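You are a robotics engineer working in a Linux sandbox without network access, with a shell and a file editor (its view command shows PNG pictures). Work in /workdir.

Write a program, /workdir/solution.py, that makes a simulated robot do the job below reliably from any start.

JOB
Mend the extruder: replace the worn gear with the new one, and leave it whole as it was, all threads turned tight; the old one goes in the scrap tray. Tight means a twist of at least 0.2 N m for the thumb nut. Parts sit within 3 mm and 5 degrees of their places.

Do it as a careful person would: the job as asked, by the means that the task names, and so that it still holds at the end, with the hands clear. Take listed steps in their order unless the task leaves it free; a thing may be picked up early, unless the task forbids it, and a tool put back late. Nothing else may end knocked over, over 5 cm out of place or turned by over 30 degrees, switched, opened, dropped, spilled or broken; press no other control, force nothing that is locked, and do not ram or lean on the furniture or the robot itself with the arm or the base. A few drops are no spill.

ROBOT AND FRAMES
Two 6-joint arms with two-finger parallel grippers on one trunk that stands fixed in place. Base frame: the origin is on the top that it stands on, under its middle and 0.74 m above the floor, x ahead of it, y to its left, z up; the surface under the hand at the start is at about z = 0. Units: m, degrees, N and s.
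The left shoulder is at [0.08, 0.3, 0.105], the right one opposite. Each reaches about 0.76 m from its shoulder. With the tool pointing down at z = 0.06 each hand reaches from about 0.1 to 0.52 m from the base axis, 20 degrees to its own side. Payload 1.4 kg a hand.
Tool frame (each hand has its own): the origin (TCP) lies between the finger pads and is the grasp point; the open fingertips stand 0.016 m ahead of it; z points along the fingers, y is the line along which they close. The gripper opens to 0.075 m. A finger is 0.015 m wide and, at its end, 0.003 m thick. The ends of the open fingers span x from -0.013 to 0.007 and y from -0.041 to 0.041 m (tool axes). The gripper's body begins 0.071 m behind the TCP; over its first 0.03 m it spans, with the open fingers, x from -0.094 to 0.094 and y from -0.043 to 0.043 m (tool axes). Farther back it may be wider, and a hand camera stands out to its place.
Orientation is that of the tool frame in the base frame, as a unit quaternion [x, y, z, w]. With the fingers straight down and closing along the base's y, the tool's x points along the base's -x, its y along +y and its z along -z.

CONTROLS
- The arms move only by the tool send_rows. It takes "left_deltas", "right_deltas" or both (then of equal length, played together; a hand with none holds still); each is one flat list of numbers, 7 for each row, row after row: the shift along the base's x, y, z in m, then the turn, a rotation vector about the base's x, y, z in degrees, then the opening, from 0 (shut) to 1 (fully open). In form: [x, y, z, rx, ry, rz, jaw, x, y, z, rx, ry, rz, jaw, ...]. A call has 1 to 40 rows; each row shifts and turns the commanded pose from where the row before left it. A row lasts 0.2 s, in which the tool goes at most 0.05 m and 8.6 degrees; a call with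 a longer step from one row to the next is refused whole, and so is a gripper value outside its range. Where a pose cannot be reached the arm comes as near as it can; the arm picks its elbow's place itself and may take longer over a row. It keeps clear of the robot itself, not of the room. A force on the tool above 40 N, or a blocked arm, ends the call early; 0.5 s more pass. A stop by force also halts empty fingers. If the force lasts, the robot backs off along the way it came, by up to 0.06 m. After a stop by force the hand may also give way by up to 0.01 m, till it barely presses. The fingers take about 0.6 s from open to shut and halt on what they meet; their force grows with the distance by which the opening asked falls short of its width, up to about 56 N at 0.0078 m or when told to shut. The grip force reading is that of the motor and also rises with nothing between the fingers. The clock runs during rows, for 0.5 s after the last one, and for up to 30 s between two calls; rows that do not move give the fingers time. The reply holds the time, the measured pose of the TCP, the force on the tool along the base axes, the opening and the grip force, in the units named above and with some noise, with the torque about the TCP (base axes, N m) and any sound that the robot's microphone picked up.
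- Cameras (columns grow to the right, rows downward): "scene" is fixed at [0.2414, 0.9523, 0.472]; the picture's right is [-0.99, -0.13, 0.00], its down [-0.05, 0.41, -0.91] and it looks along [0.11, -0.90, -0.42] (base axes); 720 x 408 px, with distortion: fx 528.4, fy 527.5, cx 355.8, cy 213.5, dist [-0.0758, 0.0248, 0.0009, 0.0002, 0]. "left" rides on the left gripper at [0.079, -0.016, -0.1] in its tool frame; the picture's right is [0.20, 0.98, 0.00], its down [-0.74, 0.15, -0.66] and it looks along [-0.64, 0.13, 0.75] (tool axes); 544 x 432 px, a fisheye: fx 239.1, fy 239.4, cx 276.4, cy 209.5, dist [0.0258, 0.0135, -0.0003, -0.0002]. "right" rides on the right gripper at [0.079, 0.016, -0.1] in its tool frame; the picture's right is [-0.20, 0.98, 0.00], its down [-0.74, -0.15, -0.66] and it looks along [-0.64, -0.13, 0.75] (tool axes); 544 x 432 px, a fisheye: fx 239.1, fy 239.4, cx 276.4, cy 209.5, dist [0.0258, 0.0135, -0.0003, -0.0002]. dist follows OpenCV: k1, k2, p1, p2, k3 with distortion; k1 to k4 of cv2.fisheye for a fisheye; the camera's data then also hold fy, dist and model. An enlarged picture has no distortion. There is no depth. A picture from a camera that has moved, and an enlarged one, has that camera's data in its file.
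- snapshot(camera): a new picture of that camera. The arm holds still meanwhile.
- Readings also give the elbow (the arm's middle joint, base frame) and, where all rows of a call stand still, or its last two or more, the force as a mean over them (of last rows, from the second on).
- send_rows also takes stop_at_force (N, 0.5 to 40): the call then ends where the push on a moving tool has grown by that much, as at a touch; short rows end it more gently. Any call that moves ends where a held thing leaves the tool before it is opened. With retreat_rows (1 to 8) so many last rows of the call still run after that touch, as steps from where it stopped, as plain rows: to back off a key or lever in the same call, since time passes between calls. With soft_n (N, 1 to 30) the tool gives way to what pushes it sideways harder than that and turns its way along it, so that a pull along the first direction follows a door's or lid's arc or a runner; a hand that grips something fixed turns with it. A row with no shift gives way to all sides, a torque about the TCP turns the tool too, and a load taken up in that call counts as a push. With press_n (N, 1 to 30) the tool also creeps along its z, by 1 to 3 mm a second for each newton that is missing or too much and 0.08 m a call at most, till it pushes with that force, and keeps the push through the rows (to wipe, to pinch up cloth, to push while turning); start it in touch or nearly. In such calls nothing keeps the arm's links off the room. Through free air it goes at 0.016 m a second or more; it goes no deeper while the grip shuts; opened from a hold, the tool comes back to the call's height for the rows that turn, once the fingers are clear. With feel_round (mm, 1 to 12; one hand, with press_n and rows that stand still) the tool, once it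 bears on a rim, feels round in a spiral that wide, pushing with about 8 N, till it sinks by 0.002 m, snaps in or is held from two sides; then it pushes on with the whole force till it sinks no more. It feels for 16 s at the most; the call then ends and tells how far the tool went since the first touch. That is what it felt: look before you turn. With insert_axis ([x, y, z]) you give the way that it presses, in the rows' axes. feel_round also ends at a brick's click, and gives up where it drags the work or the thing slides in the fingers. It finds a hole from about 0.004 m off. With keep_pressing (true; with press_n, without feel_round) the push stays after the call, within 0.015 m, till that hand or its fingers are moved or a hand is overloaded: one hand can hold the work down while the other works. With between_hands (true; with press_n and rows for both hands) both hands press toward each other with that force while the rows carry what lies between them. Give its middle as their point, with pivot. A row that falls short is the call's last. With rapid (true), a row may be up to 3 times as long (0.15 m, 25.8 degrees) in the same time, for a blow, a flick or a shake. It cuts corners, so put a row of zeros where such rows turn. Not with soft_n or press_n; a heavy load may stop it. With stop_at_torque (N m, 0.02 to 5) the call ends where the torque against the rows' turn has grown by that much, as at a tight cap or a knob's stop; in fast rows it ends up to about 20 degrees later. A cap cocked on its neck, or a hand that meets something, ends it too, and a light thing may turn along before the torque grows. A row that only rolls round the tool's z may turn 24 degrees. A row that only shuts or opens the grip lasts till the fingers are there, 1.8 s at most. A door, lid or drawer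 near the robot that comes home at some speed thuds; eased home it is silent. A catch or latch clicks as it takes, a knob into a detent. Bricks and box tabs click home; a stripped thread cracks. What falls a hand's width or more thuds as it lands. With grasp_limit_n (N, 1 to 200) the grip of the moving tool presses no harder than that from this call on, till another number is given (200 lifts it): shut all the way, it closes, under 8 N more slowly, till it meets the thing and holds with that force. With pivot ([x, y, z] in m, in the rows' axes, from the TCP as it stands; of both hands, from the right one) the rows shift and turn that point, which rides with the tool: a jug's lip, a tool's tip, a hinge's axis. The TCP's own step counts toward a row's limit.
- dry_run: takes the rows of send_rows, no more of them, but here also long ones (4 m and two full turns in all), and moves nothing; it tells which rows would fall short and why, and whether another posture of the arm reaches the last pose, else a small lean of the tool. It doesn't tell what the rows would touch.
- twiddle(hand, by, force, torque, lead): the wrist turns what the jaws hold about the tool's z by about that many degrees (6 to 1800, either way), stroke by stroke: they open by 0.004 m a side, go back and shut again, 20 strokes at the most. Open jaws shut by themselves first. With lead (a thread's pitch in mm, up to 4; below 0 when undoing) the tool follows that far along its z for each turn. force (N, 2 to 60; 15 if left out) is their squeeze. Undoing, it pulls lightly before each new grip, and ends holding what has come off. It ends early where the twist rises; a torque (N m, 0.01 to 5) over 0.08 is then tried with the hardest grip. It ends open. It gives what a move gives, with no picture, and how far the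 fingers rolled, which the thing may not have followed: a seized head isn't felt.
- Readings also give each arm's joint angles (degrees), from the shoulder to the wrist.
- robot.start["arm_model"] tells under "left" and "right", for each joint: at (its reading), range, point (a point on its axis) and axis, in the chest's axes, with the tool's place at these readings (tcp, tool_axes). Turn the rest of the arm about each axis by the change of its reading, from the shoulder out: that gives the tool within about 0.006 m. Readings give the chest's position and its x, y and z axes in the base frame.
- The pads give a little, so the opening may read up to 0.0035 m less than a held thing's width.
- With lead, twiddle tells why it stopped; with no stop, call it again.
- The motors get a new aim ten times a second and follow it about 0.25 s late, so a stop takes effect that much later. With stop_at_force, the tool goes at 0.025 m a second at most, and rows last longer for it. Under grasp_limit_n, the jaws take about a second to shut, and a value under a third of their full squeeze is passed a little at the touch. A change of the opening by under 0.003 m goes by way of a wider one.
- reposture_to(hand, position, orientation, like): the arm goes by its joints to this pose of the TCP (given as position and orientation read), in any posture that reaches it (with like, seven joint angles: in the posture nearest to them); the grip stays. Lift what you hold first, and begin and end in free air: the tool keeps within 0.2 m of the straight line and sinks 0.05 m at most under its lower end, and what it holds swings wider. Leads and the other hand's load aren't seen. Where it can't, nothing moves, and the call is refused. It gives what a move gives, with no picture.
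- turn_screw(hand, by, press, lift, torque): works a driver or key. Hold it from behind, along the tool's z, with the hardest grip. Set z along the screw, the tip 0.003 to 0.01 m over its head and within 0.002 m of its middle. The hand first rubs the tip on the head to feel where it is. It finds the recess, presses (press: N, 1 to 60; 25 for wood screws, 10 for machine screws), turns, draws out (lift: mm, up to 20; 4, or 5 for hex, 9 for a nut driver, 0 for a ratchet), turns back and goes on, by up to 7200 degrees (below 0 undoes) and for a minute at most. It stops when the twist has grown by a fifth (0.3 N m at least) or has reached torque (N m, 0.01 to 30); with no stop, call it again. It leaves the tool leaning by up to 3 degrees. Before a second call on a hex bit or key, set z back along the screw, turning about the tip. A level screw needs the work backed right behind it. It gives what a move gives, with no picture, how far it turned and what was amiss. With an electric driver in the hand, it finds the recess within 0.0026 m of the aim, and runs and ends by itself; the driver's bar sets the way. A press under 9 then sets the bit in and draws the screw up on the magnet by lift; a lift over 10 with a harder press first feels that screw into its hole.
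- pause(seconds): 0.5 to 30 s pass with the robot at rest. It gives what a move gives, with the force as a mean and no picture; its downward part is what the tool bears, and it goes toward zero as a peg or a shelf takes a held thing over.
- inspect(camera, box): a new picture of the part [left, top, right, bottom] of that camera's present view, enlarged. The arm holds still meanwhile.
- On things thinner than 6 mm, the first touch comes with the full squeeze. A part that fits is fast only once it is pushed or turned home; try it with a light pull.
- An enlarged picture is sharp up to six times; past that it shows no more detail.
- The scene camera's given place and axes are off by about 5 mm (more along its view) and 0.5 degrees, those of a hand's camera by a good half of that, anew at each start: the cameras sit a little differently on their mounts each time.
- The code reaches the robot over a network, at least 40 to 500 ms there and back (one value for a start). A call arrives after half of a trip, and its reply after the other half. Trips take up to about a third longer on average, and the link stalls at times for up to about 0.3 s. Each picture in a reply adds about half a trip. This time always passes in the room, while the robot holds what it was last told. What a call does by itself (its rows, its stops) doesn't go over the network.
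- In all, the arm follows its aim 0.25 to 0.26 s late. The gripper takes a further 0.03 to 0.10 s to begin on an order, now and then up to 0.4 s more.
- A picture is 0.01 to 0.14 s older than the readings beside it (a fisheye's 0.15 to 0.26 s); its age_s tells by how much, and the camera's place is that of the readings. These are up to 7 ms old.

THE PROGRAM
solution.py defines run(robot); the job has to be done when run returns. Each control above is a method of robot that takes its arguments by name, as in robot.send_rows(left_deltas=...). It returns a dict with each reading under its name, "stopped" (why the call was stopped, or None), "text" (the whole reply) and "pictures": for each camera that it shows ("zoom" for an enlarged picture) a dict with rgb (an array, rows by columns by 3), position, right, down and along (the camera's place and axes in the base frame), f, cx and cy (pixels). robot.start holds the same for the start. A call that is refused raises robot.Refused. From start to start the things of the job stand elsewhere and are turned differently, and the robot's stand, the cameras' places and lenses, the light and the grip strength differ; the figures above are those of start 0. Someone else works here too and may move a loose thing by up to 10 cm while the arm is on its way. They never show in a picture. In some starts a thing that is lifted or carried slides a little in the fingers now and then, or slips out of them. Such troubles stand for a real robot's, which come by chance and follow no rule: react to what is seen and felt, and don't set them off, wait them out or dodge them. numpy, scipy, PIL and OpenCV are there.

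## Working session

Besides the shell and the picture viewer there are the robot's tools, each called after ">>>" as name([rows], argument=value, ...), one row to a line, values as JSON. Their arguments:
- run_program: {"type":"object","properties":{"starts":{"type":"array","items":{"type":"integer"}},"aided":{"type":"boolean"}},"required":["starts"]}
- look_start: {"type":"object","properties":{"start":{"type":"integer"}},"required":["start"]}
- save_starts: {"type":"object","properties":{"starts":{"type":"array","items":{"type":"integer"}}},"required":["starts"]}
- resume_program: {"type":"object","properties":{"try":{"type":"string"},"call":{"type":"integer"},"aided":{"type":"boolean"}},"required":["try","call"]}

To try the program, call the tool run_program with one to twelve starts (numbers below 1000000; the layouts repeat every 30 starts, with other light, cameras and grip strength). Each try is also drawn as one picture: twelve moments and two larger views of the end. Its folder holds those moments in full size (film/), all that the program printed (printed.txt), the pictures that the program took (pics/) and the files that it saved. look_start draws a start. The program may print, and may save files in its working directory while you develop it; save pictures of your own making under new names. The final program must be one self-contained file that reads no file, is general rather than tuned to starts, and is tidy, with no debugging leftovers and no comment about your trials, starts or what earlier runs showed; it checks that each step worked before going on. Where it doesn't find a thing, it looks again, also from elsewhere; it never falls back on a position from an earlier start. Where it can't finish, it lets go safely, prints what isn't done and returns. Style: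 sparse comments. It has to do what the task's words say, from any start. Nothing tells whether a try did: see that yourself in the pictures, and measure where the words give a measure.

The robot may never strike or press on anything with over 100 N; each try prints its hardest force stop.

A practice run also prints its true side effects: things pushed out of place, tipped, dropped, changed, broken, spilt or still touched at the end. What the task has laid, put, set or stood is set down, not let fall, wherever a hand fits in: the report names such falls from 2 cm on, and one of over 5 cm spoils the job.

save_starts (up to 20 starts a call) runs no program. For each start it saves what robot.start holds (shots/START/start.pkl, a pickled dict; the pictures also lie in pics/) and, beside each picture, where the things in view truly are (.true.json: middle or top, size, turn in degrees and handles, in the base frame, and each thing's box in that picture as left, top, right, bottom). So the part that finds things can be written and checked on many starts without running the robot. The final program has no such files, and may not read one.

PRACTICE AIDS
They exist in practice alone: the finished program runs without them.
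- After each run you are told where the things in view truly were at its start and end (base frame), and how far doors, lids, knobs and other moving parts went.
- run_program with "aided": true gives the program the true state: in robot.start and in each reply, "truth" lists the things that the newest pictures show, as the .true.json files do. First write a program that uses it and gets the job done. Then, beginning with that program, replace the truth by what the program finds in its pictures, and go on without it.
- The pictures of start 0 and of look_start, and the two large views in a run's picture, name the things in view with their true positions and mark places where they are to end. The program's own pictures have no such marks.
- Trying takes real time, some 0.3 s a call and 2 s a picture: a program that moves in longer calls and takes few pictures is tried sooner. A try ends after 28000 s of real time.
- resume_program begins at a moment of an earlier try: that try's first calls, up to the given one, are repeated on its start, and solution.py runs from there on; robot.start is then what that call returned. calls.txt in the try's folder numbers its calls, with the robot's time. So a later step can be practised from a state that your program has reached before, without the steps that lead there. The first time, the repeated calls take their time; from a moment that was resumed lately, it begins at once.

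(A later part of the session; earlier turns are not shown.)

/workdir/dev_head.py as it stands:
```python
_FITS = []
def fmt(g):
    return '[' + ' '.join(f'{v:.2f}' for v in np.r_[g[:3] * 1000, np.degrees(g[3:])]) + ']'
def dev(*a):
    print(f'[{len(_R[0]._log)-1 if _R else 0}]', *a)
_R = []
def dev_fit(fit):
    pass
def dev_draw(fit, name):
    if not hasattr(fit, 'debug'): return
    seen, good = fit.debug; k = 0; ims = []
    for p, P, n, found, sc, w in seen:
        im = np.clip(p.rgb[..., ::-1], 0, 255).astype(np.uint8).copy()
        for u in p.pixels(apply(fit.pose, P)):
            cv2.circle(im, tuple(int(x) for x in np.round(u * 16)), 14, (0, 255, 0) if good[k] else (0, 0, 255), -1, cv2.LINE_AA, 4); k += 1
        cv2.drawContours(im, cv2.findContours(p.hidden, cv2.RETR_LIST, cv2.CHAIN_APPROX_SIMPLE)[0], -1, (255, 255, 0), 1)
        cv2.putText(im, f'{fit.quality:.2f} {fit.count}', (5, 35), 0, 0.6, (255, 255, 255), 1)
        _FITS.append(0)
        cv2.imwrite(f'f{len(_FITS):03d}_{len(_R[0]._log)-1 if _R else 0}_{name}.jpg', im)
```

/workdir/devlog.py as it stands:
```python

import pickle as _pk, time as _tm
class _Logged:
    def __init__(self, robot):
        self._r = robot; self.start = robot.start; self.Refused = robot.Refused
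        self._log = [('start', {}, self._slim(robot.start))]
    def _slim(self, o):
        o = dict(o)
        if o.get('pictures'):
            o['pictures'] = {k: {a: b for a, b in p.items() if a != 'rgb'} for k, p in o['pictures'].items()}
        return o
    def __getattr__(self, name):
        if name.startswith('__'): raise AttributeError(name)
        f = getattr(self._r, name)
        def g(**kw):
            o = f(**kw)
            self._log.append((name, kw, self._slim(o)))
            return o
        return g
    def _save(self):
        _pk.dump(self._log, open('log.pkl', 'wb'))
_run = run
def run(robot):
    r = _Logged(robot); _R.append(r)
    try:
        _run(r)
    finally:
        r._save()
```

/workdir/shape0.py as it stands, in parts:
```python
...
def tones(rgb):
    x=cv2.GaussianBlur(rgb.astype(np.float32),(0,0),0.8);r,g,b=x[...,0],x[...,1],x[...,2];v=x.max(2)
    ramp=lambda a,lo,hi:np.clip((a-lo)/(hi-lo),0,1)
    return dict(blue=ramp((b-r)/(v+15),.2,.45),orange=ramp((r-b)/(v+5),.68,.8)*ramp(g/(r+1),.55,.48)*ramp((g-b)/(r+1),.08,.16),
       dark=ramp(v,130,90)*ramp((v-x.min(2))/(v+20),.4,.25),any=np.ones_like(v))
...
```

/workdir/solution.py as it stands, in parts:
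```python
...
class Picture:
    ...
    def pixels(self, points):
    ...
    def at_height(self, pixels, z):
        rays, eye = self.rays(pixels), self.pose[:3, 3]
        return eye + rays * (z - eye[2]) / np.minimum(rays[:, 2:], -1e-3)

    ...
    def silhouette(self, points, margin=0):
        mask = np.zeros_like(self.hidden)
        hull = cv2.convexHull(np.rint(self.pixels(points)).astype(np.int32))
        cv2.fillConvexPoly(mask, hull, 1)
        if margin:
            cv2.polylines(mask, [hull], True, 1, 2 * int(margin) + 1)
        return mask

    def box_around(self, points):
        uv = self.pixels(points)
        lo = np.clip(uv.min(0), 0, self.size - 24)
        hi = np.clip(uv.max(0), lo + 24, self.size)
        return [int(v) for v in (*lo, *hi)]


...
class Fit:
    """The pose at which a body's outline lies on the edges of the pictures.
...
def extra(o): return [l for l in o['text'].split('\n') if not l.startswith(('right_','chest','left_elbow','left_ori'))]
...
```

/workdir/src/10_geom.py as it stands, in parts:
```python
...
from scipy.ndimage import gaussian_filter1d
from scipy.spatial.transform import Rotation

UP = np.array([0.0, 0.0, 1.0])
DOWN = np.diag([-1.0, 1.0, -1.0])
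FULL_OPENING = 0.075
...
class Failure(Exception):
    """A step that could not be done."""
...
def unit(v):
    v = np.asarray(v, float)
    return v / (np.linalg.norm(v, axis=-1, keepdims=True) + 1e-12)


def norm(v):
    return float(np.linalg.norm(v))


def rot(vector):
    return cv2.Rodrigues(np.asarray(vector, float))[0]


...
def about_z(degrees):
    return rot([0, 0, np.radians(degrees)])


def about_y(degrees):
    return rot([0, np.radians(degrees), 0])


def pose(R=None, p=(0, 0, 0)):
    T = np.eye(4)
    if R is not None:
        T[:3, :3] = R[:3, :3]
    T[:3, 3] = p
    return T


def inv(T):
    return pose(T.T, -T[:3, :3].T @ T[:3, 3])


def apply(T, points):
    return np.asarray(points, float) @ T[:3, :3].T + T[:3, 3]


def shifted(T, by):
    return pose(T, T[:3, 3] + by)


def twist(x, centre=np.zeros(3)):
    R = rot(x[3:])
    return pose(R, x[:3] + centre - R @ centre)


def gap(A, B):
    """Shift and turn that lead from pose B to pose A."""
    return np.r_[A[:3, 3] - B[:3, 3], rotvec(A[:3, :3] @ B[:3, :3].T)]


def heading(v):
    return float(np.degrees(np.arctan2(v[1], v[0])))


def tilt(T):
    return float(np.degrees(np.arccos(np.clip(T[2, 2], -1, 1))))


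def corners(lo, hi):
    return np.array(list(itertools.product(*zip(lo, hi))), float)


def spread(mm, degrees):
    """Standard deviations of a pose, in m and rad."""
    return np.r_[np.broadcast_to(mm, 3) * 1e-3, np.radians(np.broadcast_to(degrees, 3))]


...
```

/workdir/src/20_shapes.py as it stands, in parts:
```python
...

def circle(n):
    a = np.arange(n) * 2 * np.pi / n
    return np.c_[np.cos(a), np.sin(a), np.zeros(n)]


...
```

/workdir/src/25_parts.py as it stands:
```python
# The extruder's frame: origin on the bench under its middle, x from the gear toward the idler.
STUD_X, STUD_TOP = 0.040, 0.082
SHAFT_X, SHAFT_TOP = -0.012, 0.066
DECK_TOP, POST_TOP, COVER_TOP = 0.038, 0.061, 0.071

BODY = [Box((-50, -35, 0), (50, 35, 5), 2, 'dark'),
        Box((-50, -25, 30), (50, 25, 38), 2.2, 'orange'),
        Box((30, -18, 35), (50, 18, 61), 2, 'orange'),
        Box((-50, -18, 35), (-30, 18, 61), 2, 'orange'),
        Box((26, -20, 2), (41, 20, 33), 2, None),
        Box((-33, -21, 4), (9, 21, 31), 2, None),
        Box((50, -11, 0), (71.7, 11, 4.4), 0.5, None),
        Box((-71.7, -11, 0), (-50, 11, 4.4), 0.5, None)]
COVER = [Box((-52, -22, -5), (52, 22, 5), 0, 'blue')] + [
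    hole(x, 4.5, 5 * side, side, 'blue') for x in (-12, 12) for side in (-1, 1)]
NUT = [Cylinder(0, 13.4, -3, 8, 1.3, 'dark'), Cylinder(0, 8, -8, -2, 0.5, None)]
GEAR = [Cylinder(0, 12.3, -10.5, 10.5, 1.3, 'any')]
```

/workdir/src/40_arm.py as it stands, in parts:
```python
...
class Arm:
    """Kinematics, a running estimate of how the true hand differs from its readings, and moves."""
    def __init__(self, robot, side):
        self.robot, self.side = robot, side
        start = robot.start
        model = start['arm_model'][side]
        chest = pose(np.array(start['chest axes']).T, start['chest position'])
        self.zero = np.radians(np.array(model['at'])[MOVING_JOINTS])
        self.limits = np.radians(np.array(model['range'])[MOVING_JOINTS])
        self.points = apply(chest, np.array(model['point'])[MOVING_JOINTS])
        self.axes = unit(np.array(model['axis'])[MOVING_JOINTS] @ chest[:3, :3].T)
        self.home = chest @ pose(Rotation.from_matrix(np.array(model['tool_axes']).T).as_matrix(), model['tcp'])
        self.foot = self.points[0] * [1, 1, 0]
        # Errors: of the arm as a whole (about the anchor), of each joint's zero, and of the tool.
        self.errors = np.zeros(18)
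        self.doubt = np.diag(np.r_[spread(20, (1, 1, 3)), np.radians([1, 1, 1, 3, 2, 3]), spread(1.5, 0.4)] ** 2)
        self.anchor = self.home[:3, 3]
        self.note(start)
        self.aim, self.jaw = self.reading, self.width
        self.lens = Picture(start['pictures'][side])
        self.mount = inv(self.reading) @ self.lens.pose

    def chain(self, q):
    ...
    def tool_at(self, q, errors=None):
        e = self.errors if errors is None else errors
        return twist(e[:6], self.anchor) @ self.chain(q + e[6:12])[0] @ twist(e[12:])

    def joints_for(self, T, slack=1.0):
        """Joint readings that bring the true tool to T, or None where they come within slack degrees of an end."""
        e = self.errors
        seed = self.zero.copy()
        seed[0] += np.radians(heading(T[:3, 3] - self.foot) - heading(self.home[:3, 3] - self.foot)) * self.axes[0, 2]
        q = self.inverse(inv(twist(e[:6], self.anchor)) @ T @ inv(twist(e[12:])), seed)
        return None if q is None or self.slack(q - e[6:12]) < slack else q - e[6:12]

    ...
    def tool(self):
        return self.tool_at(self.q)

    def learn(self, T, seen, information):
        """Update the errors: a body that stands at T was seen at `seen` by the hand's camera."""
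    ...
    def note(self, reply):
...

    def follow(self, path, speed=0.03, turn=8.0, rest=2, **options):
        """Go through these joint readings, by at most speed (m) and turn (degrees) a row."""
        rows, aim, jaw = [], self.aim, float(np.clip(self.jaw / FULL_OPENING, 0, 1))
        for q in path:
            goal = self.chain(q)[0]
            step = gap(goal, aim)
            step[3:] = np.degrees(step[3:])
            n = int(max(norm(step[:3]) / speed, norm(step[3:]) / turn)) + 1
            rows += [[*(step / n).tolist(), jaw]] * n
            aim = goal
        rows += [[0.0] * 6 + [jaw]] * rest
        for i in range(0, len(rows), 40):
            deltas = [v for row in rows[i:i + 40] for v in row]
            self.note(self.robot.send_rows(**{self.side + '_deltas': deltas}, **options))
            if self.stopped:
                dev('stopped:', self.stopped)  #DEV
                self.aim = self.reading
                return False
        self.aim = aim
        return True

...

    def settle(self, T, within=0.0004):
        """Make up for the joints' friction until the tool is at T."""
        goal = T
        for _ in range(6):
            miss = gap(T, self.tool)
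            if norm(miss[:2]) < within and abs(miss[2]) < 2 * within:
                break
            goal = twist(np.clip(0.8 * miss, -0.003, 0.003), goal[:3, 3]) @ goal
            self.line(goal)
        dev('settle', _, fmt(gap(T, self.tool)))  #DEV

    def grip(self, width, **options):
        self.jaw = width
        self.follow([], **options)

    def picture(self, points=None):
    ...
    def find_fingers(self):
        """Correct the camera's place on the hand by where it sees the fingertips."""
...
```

```bash
cd /workdir
python3 - <<'E'
s=open('src/40_arm.py').read()
a=s.index("    def follow(");b=s.index("    def settle(")
s=s[:a]+'''    def follow(self, path, speed=0.03, turn=8.0, rest=1, **options):
        """Go through a path of joint readings and openings, by at most speed (m) and turn (degrees) a row."""
        rows, aim = [], self.aim
        for item in [*path, *[None] * rest]:
            step = np.zeros(6)
            if isinstance(item, np.ndarray):
                goal = self.chain(item)[0]
                step, aim = gap(goal, aim), goal
                step[3:] = np.degrees(step[3:])
            elif item is not None:
                self.jaw = item
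            n = int(max(norm(step[:3]) / speed, norm(step[3:]) / turn)) + 1
            rows += [[*(step / n).tolist(), min(1.0, self.jaw / FULL_OPENING)]] * n
        if turn > 8.5:
            options['rapid'] = True
        for i in range(0, len(rows), 40):
            deltas = [v for row in rows[i:i + 40] for v in row]
            self.note(self.robot.send_rows(**{self.side + '_deltas': deltas}, **options))
            if self.stopped:
                dev('stopped:', self.stopped)  #DEV
                self.aim = self.reading
                return False
        self.aim = aim
        return True

    def path(self, poses):
        path = [self.joints_for(T, -1.0) for T in poses]
        if any(q is None for q in path):
            raise Failure('a pose is out of reach')
        return path

    def line(self, T, speed=0.01, **options):
        """Move the true tool straight to T."""
        here = self.tool
        step = gap(T, here)
        n = int(max(norm(step[:3]) / 0.02, norm(step[3:]) / 0.12)) + 1
        return self.follow(self.path(twist(step * (k + 1) / n, here[:3, 3]) @ here for k in range(n)), speed, **options)

'''+s[b:]
s=s.replace('''        self.jaw = width
        self.follow([], **options)
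''','''        self.follow([width], **options)

    def spheres(self, q, width):
        """Centres and radii that outline the fingers, hand, camera, wrist and forearm."""
        tips = [(x, s * (width * 500 + y), z, 0.5) for s in (-1, 1)
                for z, back, thick in ((16, -8, 2.5), (11, -14, 3.3), (6, -20, 4), (0, -27, 5), (-13, -42, 8),
                                       (-30, -62, 14), (-50, -94, 22))
                for x in np.linspace(back, 7, 4) for y in (0, thick)]
        palm = [(x, y, -75, 22) for x in (-80, -45, -5) for y in (-40, 0, 40)]
        hand = np.array(tips + palm + [(-45, 0, z, 35) for z in (-110, -140, -170, -200)] + [(35, 0, -118, 22)]) * 1e-3
        hand = np.vstack([hand, [*apply(self.mount, (0, 0, -0.008)), 0.022]])
        joints = apply(twist(self.errors[:6], self.anchor), self.chain(q + self.errors[6:12])[1])
        limb = np.vstack([np.linspace(joints[2], joints[3], 5), joints[4]])
        return np.vstack([apply(self.tool_at(q), hand[:, :3]), limb]), np.r_[hand[:, 3], np.full(len(limb), 0.045)]
''')
open('src/40_arm.py','w').write(s)

s=open('src/20_shapes.py').read()
s=s.replace('''def circle(n):''','''class Placed:
    """A shape that stands at T within a larger body."""

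    def __init__(self, shape, T):
        self.shape, self.pose, self.tone = shape, T, shape.tone

    def outline(self, eye):
        points, tangents, outward, keep = self.shape.outline(apply(inv(self.pose), eye))
        R = self.pose[:3, :3]
        return apply(self.pose, points), tangents @ R.T, outward @ R.T, keep

    def span(self, eye, rays):
        return self.shape.span(apply(inv(self.pose), eye), rays @ self.pose[:3, :3])


class Block:
    """A convex obstacle."""

    def __init__(self, points, margin=0.0):
        self.points, self.margin = points, margin
        self.faces = ConvexHull(points).equations

    def distance(self, points):
        return (points @ self.faces[:, :3].T + self.faces[:, 3]).max(-1) - self.margin


def prism(x, radius, z0, z1):
    return np.vstack([[x, 0, z] + radius * circle(12) for z in (z0, z1)])


def circle(n):''')
open('src/20_shapes.py','w').write(s)
s=open('src/10_geom.py').read()
s=s.replace("from scipy.spatial.transform","from scipy.spatial import ConvexHull\nfrom scipy.spatial.transform")
open('src/10_geom.py','w').write(s)
E
cat >> src/25_parts.py <<'E'
EXTRUDER_HULLS = [corners((-0.05, -0.035, 0), (0.05, 0.035, 0.005)), corners((-0.072, -0.011, 0), (0.072, 0.011, 0.008)),
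                  corners((-0.05, -0.025, 0), (0.05, 0.025, DECK_TOP)),
                  corners((0.03, -0.018, 0), (0.05, 0.018, POST_TOP)), corners((-0.05, -0.018, 0), (-0.03, 0.018, POST_TOP)),
                  prism(STUD_X, 0.003, POST_TOP, STUD_TOP), prism(-STUD_X, 0.003, POST_TOP, STUD_TOP),
                  prism(SHAFT_X, 0.004, DECK_TOP, SHAFT_TOP), prism(0.014, 0.011, DECK_TOP, POST_TOP)]
EXTRUDER_VIEW = np.vstack([corners((-0.058, -0.043, 0), (0.058, 0.043, 0)), corners((-0.06, -0.03, 0.06), (0.06, 0.03, 0.085))])
TRAY_HULL = corners((-0.065, -0.05, 0), (0.065, 0.05, 0.03))
TRAY_FLOOR = 0.004
LEAFLET_FACE = np.array([(-0.21, -0.0965, 0), (0.21, -0.0965, 0), (0.21, 0.03, 0.265), (-0.21, 0.03, 0.265)])
LEAFLET_HULL = np.vstack([LEAFLET_FACE, (-0.21, 0.0965, 0), (0.21, 0.0965, 0)])


class Part:
    """A loose part. Its frame is at its middle; the pads hold it `hold` above that."""

    def __init__(self, name, shapes, hull, tone, width, hold, seat):
        self.name, self.shapes, self.hull, self.tone, self.width, self.hold = name, shapes, hull, tone, width, hold
        self.half_height, self.round = hull[:, 2].max(), len(hull) > 8
        self.seat, self.pose, self.mounted = pose(p=seat), None, True


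def make_nut(name, x):
    return Part(name, NUT, prism(0, 0.0135, -0.008, 0.008), 'dark', 0.0265, 0.002, (x, 0, COVER_TOP + 0.008))


def make_gear(name, tone):
    return Part(name, GEAR, prism(0, 0.0125, -0.0105, 0.0105), tone, 0.0245, 0.006, (SHAFT_X, 0, DECK_TOP + 0.0105))


def make_cover():
    hull = corners((-0.052, -0.022, -0.005), (0.052, 0.022, 0.005))
    return Part('cover', COVER, hull, 'blue', 0.044, 0.004, (0, 0, POST_TOP + 0.005))


E
cat > src/60_bench.py <<'E'
# ---------------------------------------------------------------- getting about

PAD = 0.009


def grasp_pose(point, yaw, pitch):
    """The tool with its pads at the point, facing along yaw and leaning that way by pitch."""
    R = about_z(yaw) @ about_y(-pitch) @ DOWN
    return pose(R, point - PAD * R[:, 2])


class Bench:
    """Where everything is, and how the working arm moves and looks among it."""

    def __init__(self, robot):
        self.robot = robot
        self.arms = [Arm(robot, side) for side in ('left', 'right')]
        self.nuts = [make_nut('thumb nut by the idler', STUD_X), make_nut('thumb nut by the gear', -STUD_X)]
        self.cover, self.worn, self.new = make_cover(), make_gear('worn gear', 'worn'), make_gear('new gear', 'brass')
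        self.new.mounted = False
        self.parts = [*self.nuts, self.cover, self.worn, self.new]
        self.arm = self.extruder = self.tray = self.leaflet = self.held = self.in_hand = None

    def resting(self, but=None):
        return [p for p in self.parts if p.pose is not None and p is not self.held and p is not but]

    def obstacles(self, but=None):
        blocks = [Block(apply(self.extruder, hull)) for hull in EXTRUDER_HULLS]
        blocks += [Block(apply(p.pose, p.hull)) for p in self.resting(but)]
        blocks.append(Block(prism(0, 0.055, 0, 0.6), 0.01))
        blocks += [Block(arm.foot + prism(0, 0.05, 0, 0.15), 0.01) for arm in self.arms]
        idle = self.arms[self.arms[0] is self.arm]
        blocks.append(Block(np.vstack([idle.spheres(idle.q, idle.width)[0], idle.foot]), 0.05))
        if self.tray is not None and but is not self.tray:
            blocks.append(Block(apply(self.tray, TRAY_HULL), 0.002))
        if self.leaflet is not None:
            blocks.append(Block(apply(self.leaflet, LEAFLET_HULL), 0.01))
        return blocks

    def clearance(self, q, blocks, width, loaded=False, floor=None):
        centres, radii = self.arm.spheres(q, width)
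        if loaded and self.held:
            load = apply(self.arm.tool_at(q) @ self.in_hand, self.held.hull)
            load = np.vstack([load, *((load + np.roll(load, k, 0)) / 2 for k in (2, 4))])
            centres, radii = np.vstack([centres, load]), np.r_[radii, np.zeros(len(load))]
        room = min((block.distance(centres) - radii).min() for block in blocks)
        return room if floor is None else min(room, (centres[:, 2] - radii).min() - floor)

    def leaning(self, T):
        """Joint readings for T, with the tool leaning outward as far as the reach needs."""
        across = np.cross(unit((T[:3, 3] - self.arm.foot) * [1, 1, 0]), UP)
        for lean in range(0, 65, 5):
            q = self.arm.joints_for(pose(rot(across * np.radians(lean)) @ T[:3, :3], T[:3, 3]), 2.0)
            if q is not None:
                return q
        return None

    def travel(self, goal):
        """Bring the arm through free air to these joint readings."""
        arm, blocks = self.arm, self.obstacles()
        ends = arm.q, goal
        wanted = min(0.02, *(self.clearance(q, blocks, arm.width, True, 0) - 0.001 for q in ends))

        def raised(q, height, reach=1.0):
            T = arm.tool_at(q)
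            T[:2, 3] = arm.foot[:2] + reach * (T[:2, 3] - arm.foot[:2])
            return self.leaning(shifted(T, max(0, height - T[2, 3]) * UP))

        def routes():
            yield []
            for height in (0.08, 0.135, 0.17):
                yield [raised(q, height) for q in ends]
            for height, reach in ((0.15, 0.75), (0.15, 1.25), (0.15, 0.55), (0.22, 1), (0.22, 0.6)):
                yield [raised(arm.q, height), *(raised(q, height, reach) for q in ends), raised(goal, height)]

        best = -1, None
        for via in routes():
            if any(q is None for q in via):
                continue
            knots = [arm.q, *via, goal]
            path = [q for a, b in zip(knots, knots[1:])
                    for q in np.linspace(a, b, 2 + int((np.abs(b - a) / [0.05, 0.05, 0.05, 0.1, 0.1, 0.12]).max()))[1:]]
            room = min(self.clearance(q, blocks, arm.width, True, 0) for q in path)
            if room > best[0]:
                best = room, path
            if room >= wanted:
                break
        dev('travel', len(via), len(best[1] or []), f'{best[0]:.3f} of {wanted:.3f}')  #DEV
        if best[0] < min(0.003, wanted):
            raise Failure('no clear way for the arm')
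        return arm.follow(best[1], 0.035, 8.4, rest=2)

    def ease(self, T, rise, blocks, width):
        """How comfortably the hand reaches T and rises from it; None where it does not."""
        joints = [self.arm.joints_for(shifted(T, h * UP), 1.5) for h in (rise, 0)]
        if any(q is None for q in joints):
            return None
        room = min(self.clearance(q, blocks, width) for q in joints)
        if room < 0.001:
            return None
        return min(room, 0.012) / 0.012 + min(10, *map(self.arm.slack, joints)) / 10

    def best_grasp(self, point, pitch, rise, blocks, width, yaws=range(0, 360, 15)):
        """The ease and pose of the best way to hold something at the point."""
        best = -np.inf, None
        for yaw in yaws:
            T = grasp_pose(point, yaw, pitch)
            ease = self.ease(T, rise, blocks, width)
            if ease is not None:
                ease += 0.1 * np.cos(np.radians(yaw - heading(point - self.arm.foot)))
                if ease > best[0]:
                    best = ease, T
        return best

    def assembly(self, but=None):
        to_extruder = inv(self.extruder)
        return BODY + [Placed(s, to_extruder @ p.pose) for p in self.resting(but) if p.mounted for s in p.shapes]

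    def look(self, but=None):
        """Learn where the hand truly is from a picture of the extruder, and return that picture."""
        arm = self.arm
        picture = arm.picture(apply(self.extruder, EXTRUDER_VIEW))
        others = [(self.held.shapes, arm.tool @ self.in_hand)] if self.held else [(but.shapes, but.pose)] if but else []
        for reach in (0.003, 0.008):
            fit = Fit([picture], self.assembly(but), self.extruder, spread(1000 * reach, 1.5), reach, others)
            dev_draw(fit, 'look')  #DEV
            if fit.quality > 0.55 and fit.count > 40:
                arm.learn(self.extruder, fit.pose, fit.information)
                picture.pose = arm.tool @ arm.mount
                break
            dev('poor look', fit.quality, fit.count)  #DEV
        return picture

    def calibrate(self):
        """Look at the extruder from three sides to learn how the arm's readings are off."""
        arm = self.arm
        top = arm.anchor = apply(self.extruder, COVER_TOP * UP)
        found_fingers, blocks, looks = arm.find_fingers(), self.obstacles(), 0
        for roll, height in ((0, 0.15), (70, 0.125), (-70, 0.125)):
            q = self.leaning(grasp_pose(apply(self.extruder, height * UP), heading(top - arm.foot) + roll, 0))
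            if q is None or self.clearance(q, blocks, arm.width) < 0.01:
                continue
            self.travel(q)
            found_fingers = found_fingers or arm.find_fingers()
            if looks == 0:
                self.first_look()
            else:
                self.look()
            looks += 1
        if not found_fingers or not looks:
            raise Failure('could not tell where the hand is')

    def first_look(self):
        top = apply(self.extruder, COVER_TOP * UP)
        picture = self.arm.picture(apply(self.extruder, EXTRUDER_VIEW * [1.3, 1.5, 1]))
        template = picture.silhouette(apply(self.cover.pose, self.cover.hull)).astype(np.float32)
        match = cv2.matchTemplate(np.pad(picture.tones['blue'] - 0.3, 150), template, cv2.TM_CCORR)
        offset = np.array(cv2.minMaxLoc(match)[3]) - 150
        start = shifted(self.extruder, picture.at_height(picture.pixels(top) + offset, COVER_TOP)[0] - top)
        fit = Fit([picture], self.assembly(), self.extruder, spread(20, 5), 0.008, start=start)
        fit = Fit([picture], self.assembly(), self.extruder, spread(20, 5), 0.005, start=fit.pose)
        dev_draw(fit, 'first')  #DEV
        if fit.quality < 0.55:
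            raise Failure('the hand camera does not find the extruder')
        self.arm.learn(self.extruder, fit.pose, fit.information)


E
cat > src/70_job.py <<'E'
# ---------------------------------------------------------------- the job

THREAD_PITCH = 0.001
FIRM, HARDEST = 35, 200


class Repair(Bench):
    def holds(self, part):
        return -0.004 < self.arm.width - part.width < 0.003

    def stroke_range(self, nut):
        """The pitch of the tool and the yaws through which it can turn this nut."""
        point = apply(self.extruder @ nut.seat, nut.hold * UP)
        blocks, facing, best = self.obstacles(nut), heading(point - self.arm.foot), (0, 0, [])
        for pitch in (0, 4, 8, 12):
            fits = [(facing + roll, self.ease(grasp_pose(point, facing + roll, pitch), 0.022, blocks, 0.04) is not None)
                    for roll in range(-119, 120, 14)]
            for ok, group in itertools.groupby(fits, lambda fit: fit[1]):
                yaws = [yaw for yaw, _ in group]
                if ok and len(yaws) - pitch / 3 > best[0]:
                    best = len(yaws) - pitch / 3, pitch, yaws
        if len(best[2]) < 4:
            raise Failure(f'no room to turn the {nut.name}')
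        return best[1:]

    def unscrew(self, nut):
        arm = self.arm
        pitch, yaws = self.stroke_range(nut)
        dev('strokes', pitch, len(yaws))  #DEV
        point = apply(self.extruder @ nut.seat, nut.hold * UP)
        climb = (np.array(yaws) - yaws[0]) / 360 * THREAD_PITCH

        def at(yaw, height):
            return grasp_pose(point + height * UP, yaw, pitch)

        arm.grip(0.04)
        self.travel(self.leaning(at(yaws[0], 0.03)))
        self.look()
        arm.line(at(yaws[0], 0.015))
        arm.line(at(yaws[0], 0))
        height = 0.0
        while height < 0.016:
            arm.grip(0, grasp_limit_n=FIRM, rest=0)
            stroke = arm.path(at(yaw, height + c) for yaw, c in zip(yaws, climb))
            height += climb[-1]
            a = fmt(gap(arm.tool, at(yaws[0], height - climb[-1])))  #DEV
            arm.follow(stroke[1:] + arm.path([at(yaws[-1], height + 0.004)]), turn=16)
            dev(f'{height*1000:.1f}', arm.width, arm.force, arm.moment, a, fmt(gap(arm.tool, at(yaws[-1], height))))  #DEV
            if gap(arm.tool, at(yaws[-1], height))[2] > 0.0028 and self.holds(nut):
                break
            arm.follow([0.04] + arm.path(at(yaw, height) for yaw in yaws[::-1]), turn=16)
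        self.held, self.in_hand = nut, inv(at(yaws[-1], 0)) @ pose(about_z(yaws[-1]), point - nut.hold * UP)
        nut.mounted = False
        arm.line(at(yaws[-1], 0.022))

    def check_hold(self):
        arm, part = self.arm, self.held
        guess = arm.tool @ self.in_hand
        picture = arm.picture(apply(guess, part.hull + 0.008 * unit(part.hull)))
        fit = Fit([picture], part.shapes, guess, spread((3, 0.5, 2), (1, 4, 0.5)), 0.004)
        dev_draw(fit, 'held')  #DEV
        dev('held', part.name, fit.quality, fit.count, fmt(gap(inv(guess) @ fit.pose, np.eye(4))))  #DEV
        self.in_hand = inv(arm.tool) @ fit.pose
        dev_truth(self, part, fit.pose)  #DEV


E
cat >> dev_head.py <<'E'
def dev_truth(job, part, T):
    tr = _R[0]._log[-1][2].get('truth')
    if not tr: return
    key = 'nut' if 'nut' in part.name else part.name
    c = [t for t in tr if key in t['name'] and 'centre' in t]
    if not c: return dev('  no truth')
    t = min(c, key=lambda t: norm(t['centre'] - T[:3, 3]))
    dev('  truth', part.name, 'est-true', np.round((T[:3, 3] - t['centre']) * 1000, 1), 'tilt', round(tilt(T), 1), t['tilt'])
def dev_state(job, tag):
    import copy
    d = copy.copy(job.__dict__); d.pop('robot')
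    keep = [(a.robot, a.lens) for a in job.arms]
    for a in job.arms: a.robot = a.lens = None
    scene = d.pop('scene', None)
    _pk.dump(d, open(f'state_{tag}.pkl', 'wb')) if False else open(f'state_{tag}.txt', 'w').write(repr(_flat(job)))
    for a, k in zip(job.arms, keep): a.robot, a.lens = k
    dev('STATE', tag)
def _flat(job):
    L = lambda x: None if x is None else np.asarray(x).tolist()
    a = job.arm
    return dict(side=a.side, arm={k: L(getattr(a, k)) for k in ('errors', 'doubt', 'anchor', 'aim', 'mount', 'zero', 'points', 'axes', 'home')}, jaw=float(a.jaw),
                job={k: L(getattr(job, k)) for k in ('extruder', 'tray', 'leaflet', 'in_hand')}, held=job.held and job.parts.index(job.held),
                parts=[(L(p.pose), p.mounted) for p in job.parts], call=len(_R[0]._log) - 1)
def dev_restore(job, d):
    A = lambda x: None if x is None else np.array(x)
    job.arm = a = job.arms[d['side'] == 'right']
    for k, v in d['arm'].items(): setattr(a, k, A(v))
    a.jaw = d['jaw']
    for k, v in d['job'].items(): setattr(job, k, A(v))
    job.held = None if d['held'] is None else job.parts[d['held']]
    for p, (T, m) in zip(job.parts, d['parts']): p.pose, p.mounted = A(T), m
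def dev_survey(job):
    T = {t['name']: t for t in job.robot.start['truth'] if 'centre' in t}
    P = lambda n, z=0: pose(about_z(T[n]['yaw']), T[n]['centre'][:2] + [z])
    job.extruder, job.tray, job.leaflet = P('extruder cover'), P('scrap tray'), P('leaflet')
    for p in job.parts: p.pose = job.extruder @ p.seat
    job.new.pose = P('new gear', .0105)
    job.arm = job.arms[int(job.extruder[1, 3] < 0.01)]
E
cat > build.sh <<'E'
#!/bin/bash
cat src/*.py dev_head.py "$@" devlog.py > solution.py; python3 -m py_compile solution.py; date
E
chmod +x build.sh
cat > ex5.py <<'E'
def run(robot):
    j=Repair(robot);dev_survey(j);j.calibrate();arm=j.arm;E=j.extruder
    def scene():
        sc=Picture(robot.start['pictures']['scene']);robot.inspect(camera='scene',box=sc.box_around(apply(E,corners((-.06,-.035,0),(.06,.035,.11)))))
    def put(part,xy,z=0,yaws=range(0,360,15)):
        pt=apply(E,[*xy,z+part.half_height+part.hold])
        _,T=j.best_grasp(pt,15 if part is j.worn else 0,.03,j.obstacles(j.tray),.05,yaws)
        j.travel(j.leaning(shifted(T,.045*UP)));j.check_hold()
        arm.line(shifted(T,.005*UP));print(arm.force);arm.line(shifted(T,-.003*UP),.002,stop_at_force=5);print('down',fmt(gap(arm.tool,T)),arm.force)
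        j.check_hold();part.pose=arm.tool@j.in_hand
        arm.grip(part.width+.016);j.held=None;arm.line(shifted(T,.03*UP))
        f=Fit([arm.picture(apply(part.pose,part.hull*1.6))],part.shapes,part.pose,spread(3,1),.003);dev_draw(f,'put');dev_truth(j,part,f.pose)
    for nut,xy in zip(j.nuts,[(.04,-.09),(-.02,-.09)]):
        j.unscrew(nut);j.check_hold();scene();dev_state(j,'nut');put(nut,xy)
    for part,pitch in((j.cover,0),(j.worn,15)):
        yaws=[heading(E[:3,0])+a for a in(0,180)]
        _,T=j.best_grasp(apply(part.pose,part.hold*UP),pitch,.04,j.obstacles(part),part.width+.016,yaws)
        arm.grip(part.width+.016);j.travel(j.leaning(shifted(T,.045*UP)));j.look();arm.line(T);arm.settle(T);arm.grip(0,grasp_limit_n=FIRM);print(arm.width)
        j.held=part;part.mounted=False;j.in_hand=inv(arm.tool)@part.pose
        for h in(.01,.025,.045): arm.line(shifted(T,h*UP),.005);print(arm.force,fmt(gap(arm.tool,T)))
        j.check_hold();j.look();scene()
        if part is j.cover: put(part,(0,-.16),0,[heading(-T[:3,0])])
        else: put(part,apply(inv(E),j.tray[:3,3])[:2],.004)
        arm.grip(.075)
        for roll,pitch in((-70,5),(0,20),(70,5)):
            j.travel(j.leaning(grasp_pose(apply(E,.11*UP),heading(E[:3,3]-arm.foot)+roll,pitch)));j.look()
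        scene()
    arm.follow([]);dev_state(j,'open')
E
./build.sh ex5.py
```

```text
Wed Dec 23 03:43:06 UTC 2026
```

>>> run_program(starts=[17], aided=true)

```text
start 17: the program ran to its end; ended at 364 s after 158 calls; force stops 0; side effects: none; picture: runs/009_start17/film.png
truly, at the start (base frame, m): idler bearing middle [0.273, 0.061, 0.049], turned -135.0 degrees; new gear middle [0.161, 0.077, 0.011], turned 6.0 degrees; extruder cover middle [0.283, 0.071, 0.066], turned -135.0 degrees; thumb nut middle [0.311, 0.099, 0.079], turned -135.0 degrees; thumb nut middle [0.255, 0.042, 0.079], turned -135.0 degrees; worn gear middle [0.291, 0.079, 0.049], turned -135.0 degrees; scrap tray top [0.46, 0.205, 0.004], turned -135.0 degrees; scrap tray middle [0.46, 0.205, 0.015], turned -135.0 degrees; filament reel middle [0.219, -0.502, 0.033], turned -135.0 degrees; leaflet middle [0.559, -0.062, 0.133], turned -125.0 degrees
truly, at the end (base frame, m): idler bearing middle [0.273, 0.061, 0.049], turned -135.0 degrees; new gear middle [0.161, 0.077, 0.011], turned 6.0 degrees; extruder cover middle [0.17, 0.184, 0.005], turned -135.0 degrees; thumb nut middle [0.234, 0.149, 0.008], turned 73.0 degrees; thumb nut middle [0.191, 0.108, 0.008], turned -135.0 degrees; worn gear middle [0.458, 0.205, 0.015], turned -15.0 degrees; scrap tray top [0.46, 0.205, 0.004], turned -135.0 degrees; filament reel middle [0.219, -0.502, 0.033], turned -135.0 degrees; scrap tray middle [0.46, 0.205, 0.015], turned -135.0 degrees; leaflet middle [0.559, -0.062, 0.133], turned -125.0 degrees
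ed; the commanded pose now lies on the row's line, as far along as the tool got
down [0.20 0.23 -1.38 0.02 -0.01 -0.07] [0.3 0.  1.3]
[114] held cover 0.8064516129032258 100 [0.03 0.00 0.04 -0.02 0.05 0.01]
[114]   truth cover est-true [ 0.1  0.7 -0.7] tilt 0.2 0
[117]   truth cover est-true [ 0.3  0.6 -0.7] tilt 0.2 0
[118] travel 0 17 0.019 of 0.019
[120] learn [-0.41 0.22 0.06 0.09 -0.23 0.30] -> [-0.02 0.04 0.03 0.06 -0.16 0.18] sd [0.14 0.12 0.26 0.16 0.16 0.12]
[120] travel 2 14 0.019 of 0.018
[122] learn [0.70 1.10 -0.22 0.42 0.13 0.27] -> [0.01 0.11 0.03 0.25 0.17 0.17] sd [0.14 0.14 0.20 0.18 0.18 0.16]
[122] travel 2 14 0.027 of 0.018
[124] learn [-0.04 -0.05 -0.05 -0.09 0.09 0.05] -> [-0.01 -0.01 -0.01 -0.04 0.05 0.03] sd [0.13 0.11 0.19 0.13 0.16 0.12]
[126] travel 2 28 0.024 of 0.020
[128] learn [1.33 -0.24 0.04 0.05 -0.30 -0.25] -> [0.22 -0.03 -0.02 0.04 -0.18 -0.15] sd [0.16 0.11 0.22 0.14 0.19 0.12]
[134] settle 5 [-0.35 0.04 -0.12 -0.18 0.06 -0.04]
0.0234
[ 0.9 -0.6 -0.6] [0.19 0.43 9.78 -0.09 -0.16 0.20]
[ 0.2 -0.7 -2.1] [0.49 1.28 24.07 -0.08 -0.15 0.20]
[ 0.1 -0.1 -2.7] [0.23 0.78 44.60 -0.10 -0.16 0.07]
[139] held worn gear 0.9607843137254902 49 [-1.95 -0.53 1.11 -0.54 1.76 0.00]
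[139]   truth worn gear est-true [1.6 1.5 1.4] tilt 1.5 0
[140] learn [-0.23 0.08 -0.08 0.02 -0.33 0.01] -> [0.03 0.01 0.04 0.02 -0.23 0.01] sd [0.17 0.11 0.26 0.15 0.19 0.12]
[141] travel 2 22 0.011 of 0.009
[143] held worn gear 0.9245283018867925 49 [0.09 0.00 -2.13 -0.19 -1.27 -0.00]
[143]   truth worn gear est-true [-1.1 -0.3  4.3] tilt 0.9 1
[ 3.5 -0.7 -0.2]
[145] stopped: stopped in row 2 (left hand): the force on the tool changed by as much as was asked; the commanded pose now lies on the row's line, as far along as the tool got
down [-1.42 0.06 5.06 0.08 0.47 -0.26] [-4.1  2.2 -1.6]
[146] held worn gear 0.8113207547169812 43 [-0.74 -0.05 0.37 -0.14 -2.96 -0.00]
[146]   truth worn gear est-true [-1.7  0.3  4.1] tilt 2.5 1
[149]   truth worn gear est-true [-1.6  0.6  4.2] tilt 1.2 0
[150] travel 2 22 0.022 of 0.008
[152] learn [-1.07 -0.03 -0.13 -0.11 -0.01 0.17] -> [-0.12 -0.02 -0.05 -0.08 -0.04 0.10] sd [0.14 0.12 0.29 0.18 0.17 0.12]
[152] travel 2 14 0.019 of 0.018
[154] learn [0.83 -0.19 -0.22 0.14 -0.08 -0.17] -> [0.13 -0.00 0.00 0.09 -0.04 -0.13] sd [0.14 0.14 0.20 0.17 0.20 0.16]
[154] travel 2 14 0.028 of 0.019
[156] learn [-0.02 0.03 0.24 -0.09 0.19 0.13] -> [-0.02 -0.01 0.09 -0.05 0.11 0.07] sd [0.13 0.11 0.23 0.14 0.16 0.12]
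[158] STATE open
```

```bash
cd /workdir; d=$(ls -d runs/* | tail -1); head -c -3000 $d/printed.txt | cut -c1-150 | sed 's/->.*//' | head -60
```

```text
[1] travel 0 16 0.041 of 0.020
[3] learn [5.27 2.28 3.92 1.20 -0.52 2.87] 
[3] travel 0 10 0.030 of 0.020
[5] learn [-0.67 1.58 -0.74 -0.10 0.06 0.14] 
[5] travel 0 19 0.030 of 0.020
[7] learn [0.11 0.77 0.67 -0.21 0.02 -0.26] 
[7] strokes 0 18
[8] travel 0 8 0.016 of 0.015
[10] learn [0.76 0.30 0.28 -0.17 -0.25 -0.14] 
[14] 0.7 0.0256 [ 5.6 -5.8 -4.7] [ 0.22  0.23 -0.12] [0.09 -0.14 0.48 -0.07 -0.18 0.11] [-0.03 0.30 0.89 0.19 0.08 -0.44]
[17] 1.3 0.0258 [-1.1  2.1 -9.1] [-0.19 -0.01  0.  ] [-1.16 -0.39 -0.36 -0.07 0.02 -0.11] [-0.14 0.78 0.25 0.65 -0.04 -0.12]
[20] 2.0 0.0258 [ 0.3  0.3 -8. ] [-0.16  0.05 -0.06] [-0.24 -0.22 0.23 0.17 0.08 0.04] [-0.00 0.23 0.71 0.27 0.10 -0.67]
[23] 2.6 0.0258 [-1.   0.9 -9.3] [-0.28 -0.06 -0.06] [0.16 0.03 1.22 0.04 0.09 -0.11] [0.74 0.48 1.55 0.22 0.39 -0.73]
[26] 3.3 0.0258 [-1.3  1.8 -9.6] [-0.22 -0.07  0.  ] [-0.50 -0.04 -0.02 0.08 -0.05 0.08] [0.18 0.82 0.61 0.73 0.03 -0.50]
[29] 4.0 0.0258 [-0.8  0.2 -8.1] [-0.17 -0.03 -0.05] [0.26 0.41 0.33 0.16 0.08 0.12] [0.23 0.47 1.13 0.54 0.16 -0.23]
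[32] 4.6 0.0256 [-0.6  0.5 -8. ] [-0.2  -0.05 -0.02] [-0.26 0.13 1.12 0.18 0.05 0.12] [0.15 0.65 1.60 0.27 0.15 -0.50]
[35] 5.3 0.0256 [ -2.   -2.2 -11.7] [-0.2  -0.09 -0.02] [1.34 0.60 0.72 -0.20 0.03 0.22] [0.49 0.10 1.56 0.34 0.19 -0.40]
[38] 6.0 0.0256 [ 3.  -2.9 -7.3] [-0.14  0.   -0.05] [0.13 0.37 2.08 0.06 0.06 0.09] [0.76 0.79 2.67 0.62 0.23 -0.50]
[41] 6.6 0.0254 [-0.4  1.8 -1.2] [-0.08  0.01 -0.02] [-0.26 0.05 2.61 0.27 0.10 0.12] [0.11 -0.18 5.39 0.12 0.30 -0.26]
[43] held thumb nut by the idler 0.9 36 [-2.32 -0.36 -1.52 -0.05 1.50 0.00]
[43]   truth thumb nut by the idler est-true [-0.5 -1.1  0.8] tilt 1.6 0
[44] STATE nut
[44] travel 2 37 0.021 of 0.009
[46] held thumb nut by the idler 0.2826086956521739 13 [-1.66 -0.11 -2.00 -0.13 -2.93 -0.00]
[46]   truth thumb nut by the idler est-true [3.8 3.3 2.5] tilt 1.4 0
[0.5 0.9 1.9]
[48] stopped: stopped in row 3 (left hand): the force on the tool changed by as much as was asked; the commanded pose now lies on the row's line, as f
down [-0.43 1.09 5.71 0.04 0.07 0.11] [ 1.  -0.5  1.9]
[49] held thumb nut by the idler 0.4 18 [0.85 0.02 -1.20 -0.14 -2.83 -0.00]
[49]   truth thumb nut by the idler est-true [2.1 1.4 1.1] tilt 4.3 0
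[52]   truth thumb nut by the idler est-true [2.1 1.5 1.8] tilt 4.0 0
[52] strokes 0 18
[53] travel 2 17 0.016 of 0.013
[55] learn [0.18 0.92 -0.10 -0.07 0.10 -0.12] 
[59] 0.7 0.0256 [ 1.5 -2.1 -6.7] [-0.15 -0.03 -0.08] [-0.14 -0.13 0.58 -0.03 -0.08 -0.21] [-0.25 -0.17 0.87 0.25 0.31 -0.49]
[62] 1.3 0.0254 [-2.9  1.5 -9.4] [-0.3  -0.26  0.  ] [0.43 0.54 -0.73 0.03 0.15 0.08] [0.46 0.62 -0.07 0.15 0.36 -0.49]
[65] 2.0 0.0254 [ 4.1 -3.6 -7. ] [-0.05  0.05  0.  ] [0.53 0.40 -1.05 0.15 0.17 0.08] [0.36 0.10 -0.02 0.24 0.47 -0.49]
[68] 2.6 0.0254 [ -4.1   1.8 -11.8] [-0.21  0.03 -0.01] [-0.80 -0.34 -0.51 0.12 -0.04 -0.40] [-0.01 1.04 0.10 0.67 0.23 -0.40]
[71] 3.3 0.0256 [  2.9  -2.7 -10.5] [-0.13  0.02 -0.06] [0.26 0.55 -0.86 0.08 0.15 -0.03] [0.63 0.52 0.44 0.50 0.53 -0.40]
[74] 4.0 0.0256 [ 3.8 -1.9 -5.7] [-0.09 -0.07 -0.04] [-0.15 0.16 -0.46 -0.15 -0.00 0.08] [0.13 0.40 0.03 0.14 0.40 -0.40]
[77] 4.6 0.0258 [-3.   1.6 -8.7] [-0.22 -0.05 -0.02] [0.18 0.32 0.08 0.22 0.10 -0.17] [0.06 0.14 0.69 0.26 0.49 -0.63]
[80] 5.3 0.0258 [ -2.9   0.5 -13.5] [-0.25 -0.2  -0.14] [0.51 0.55 -0.02 0.03 0.15 0.08] [0.42 0.67 0.28 0.49 0.69 -0.66]
[83] 6.0 0.0258 [ 2.5 -1.1 -4.1] [-0.13 -0.1  -0.02] [1.44 1.07 -0.01 0.09 0.03 0.19] [0.19 -0.46 0.48 -0.25 0.47 -0.67]
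[86] 6.6 0.0258 [ 0.2 -0.6 -1.6] [-0.02 -0.02  0.  ] [0.67 0.47 0.14 -0.05 0.09 -0.03] [0.52 0.15 3.57 -0.16 0.42 -0.00]
[88] held thumb nut by the gear 0.8780487804878049 36 [-0.43 -0.25 0.02 0.09 0.53 0.00]
[88]   truth thumb nut by the gear est-true [-0.4 -0.9  0.2] tilt 0.8 1
[89] STATE nut
[89] travel 2 15 0.022 of 0.009
[91] held thumb nut by the gear 0.7380952380952381 31 [0.63 0.27 -0.78 -0.03 -1.84 -0.00]
[91]   truth thumb nut by the gear est-true [-0.4  0.1 -1.7] tilt 1.1 1
[-1.  -0.4  1.7]
[93] stopped: stopped in row 6 (left hand): the force on the tool changed by as much as was asked; the commanded pose now lies on the row's line, as f
down [0.97 0.52 -0.40 -0.21 0.27 0.09] [-2.9  0.7 -0.1]
[94] held thumb nut by the gear 0.5714285714285714 24 [0.08 0.02 -0.12 -0.05 -0.03 -0.00]
[94]   truth thumb nut by the gear est-true [ 0.4  0.5 -1.3] tilt 1.1 1
[97]   truth thumb nut by the gear est-true [-0.1  0.8 -2.6] tilt 1.0 0
[98] travel 2 32 0.020 of 0.017
[100] learn [-0.35 -0.15 0.18 0.12 -0.03 -0.02] 
[102] settle 1 [0.27 -0.01 -0.05 0.13 -0.04 0.05]
0.0432
```

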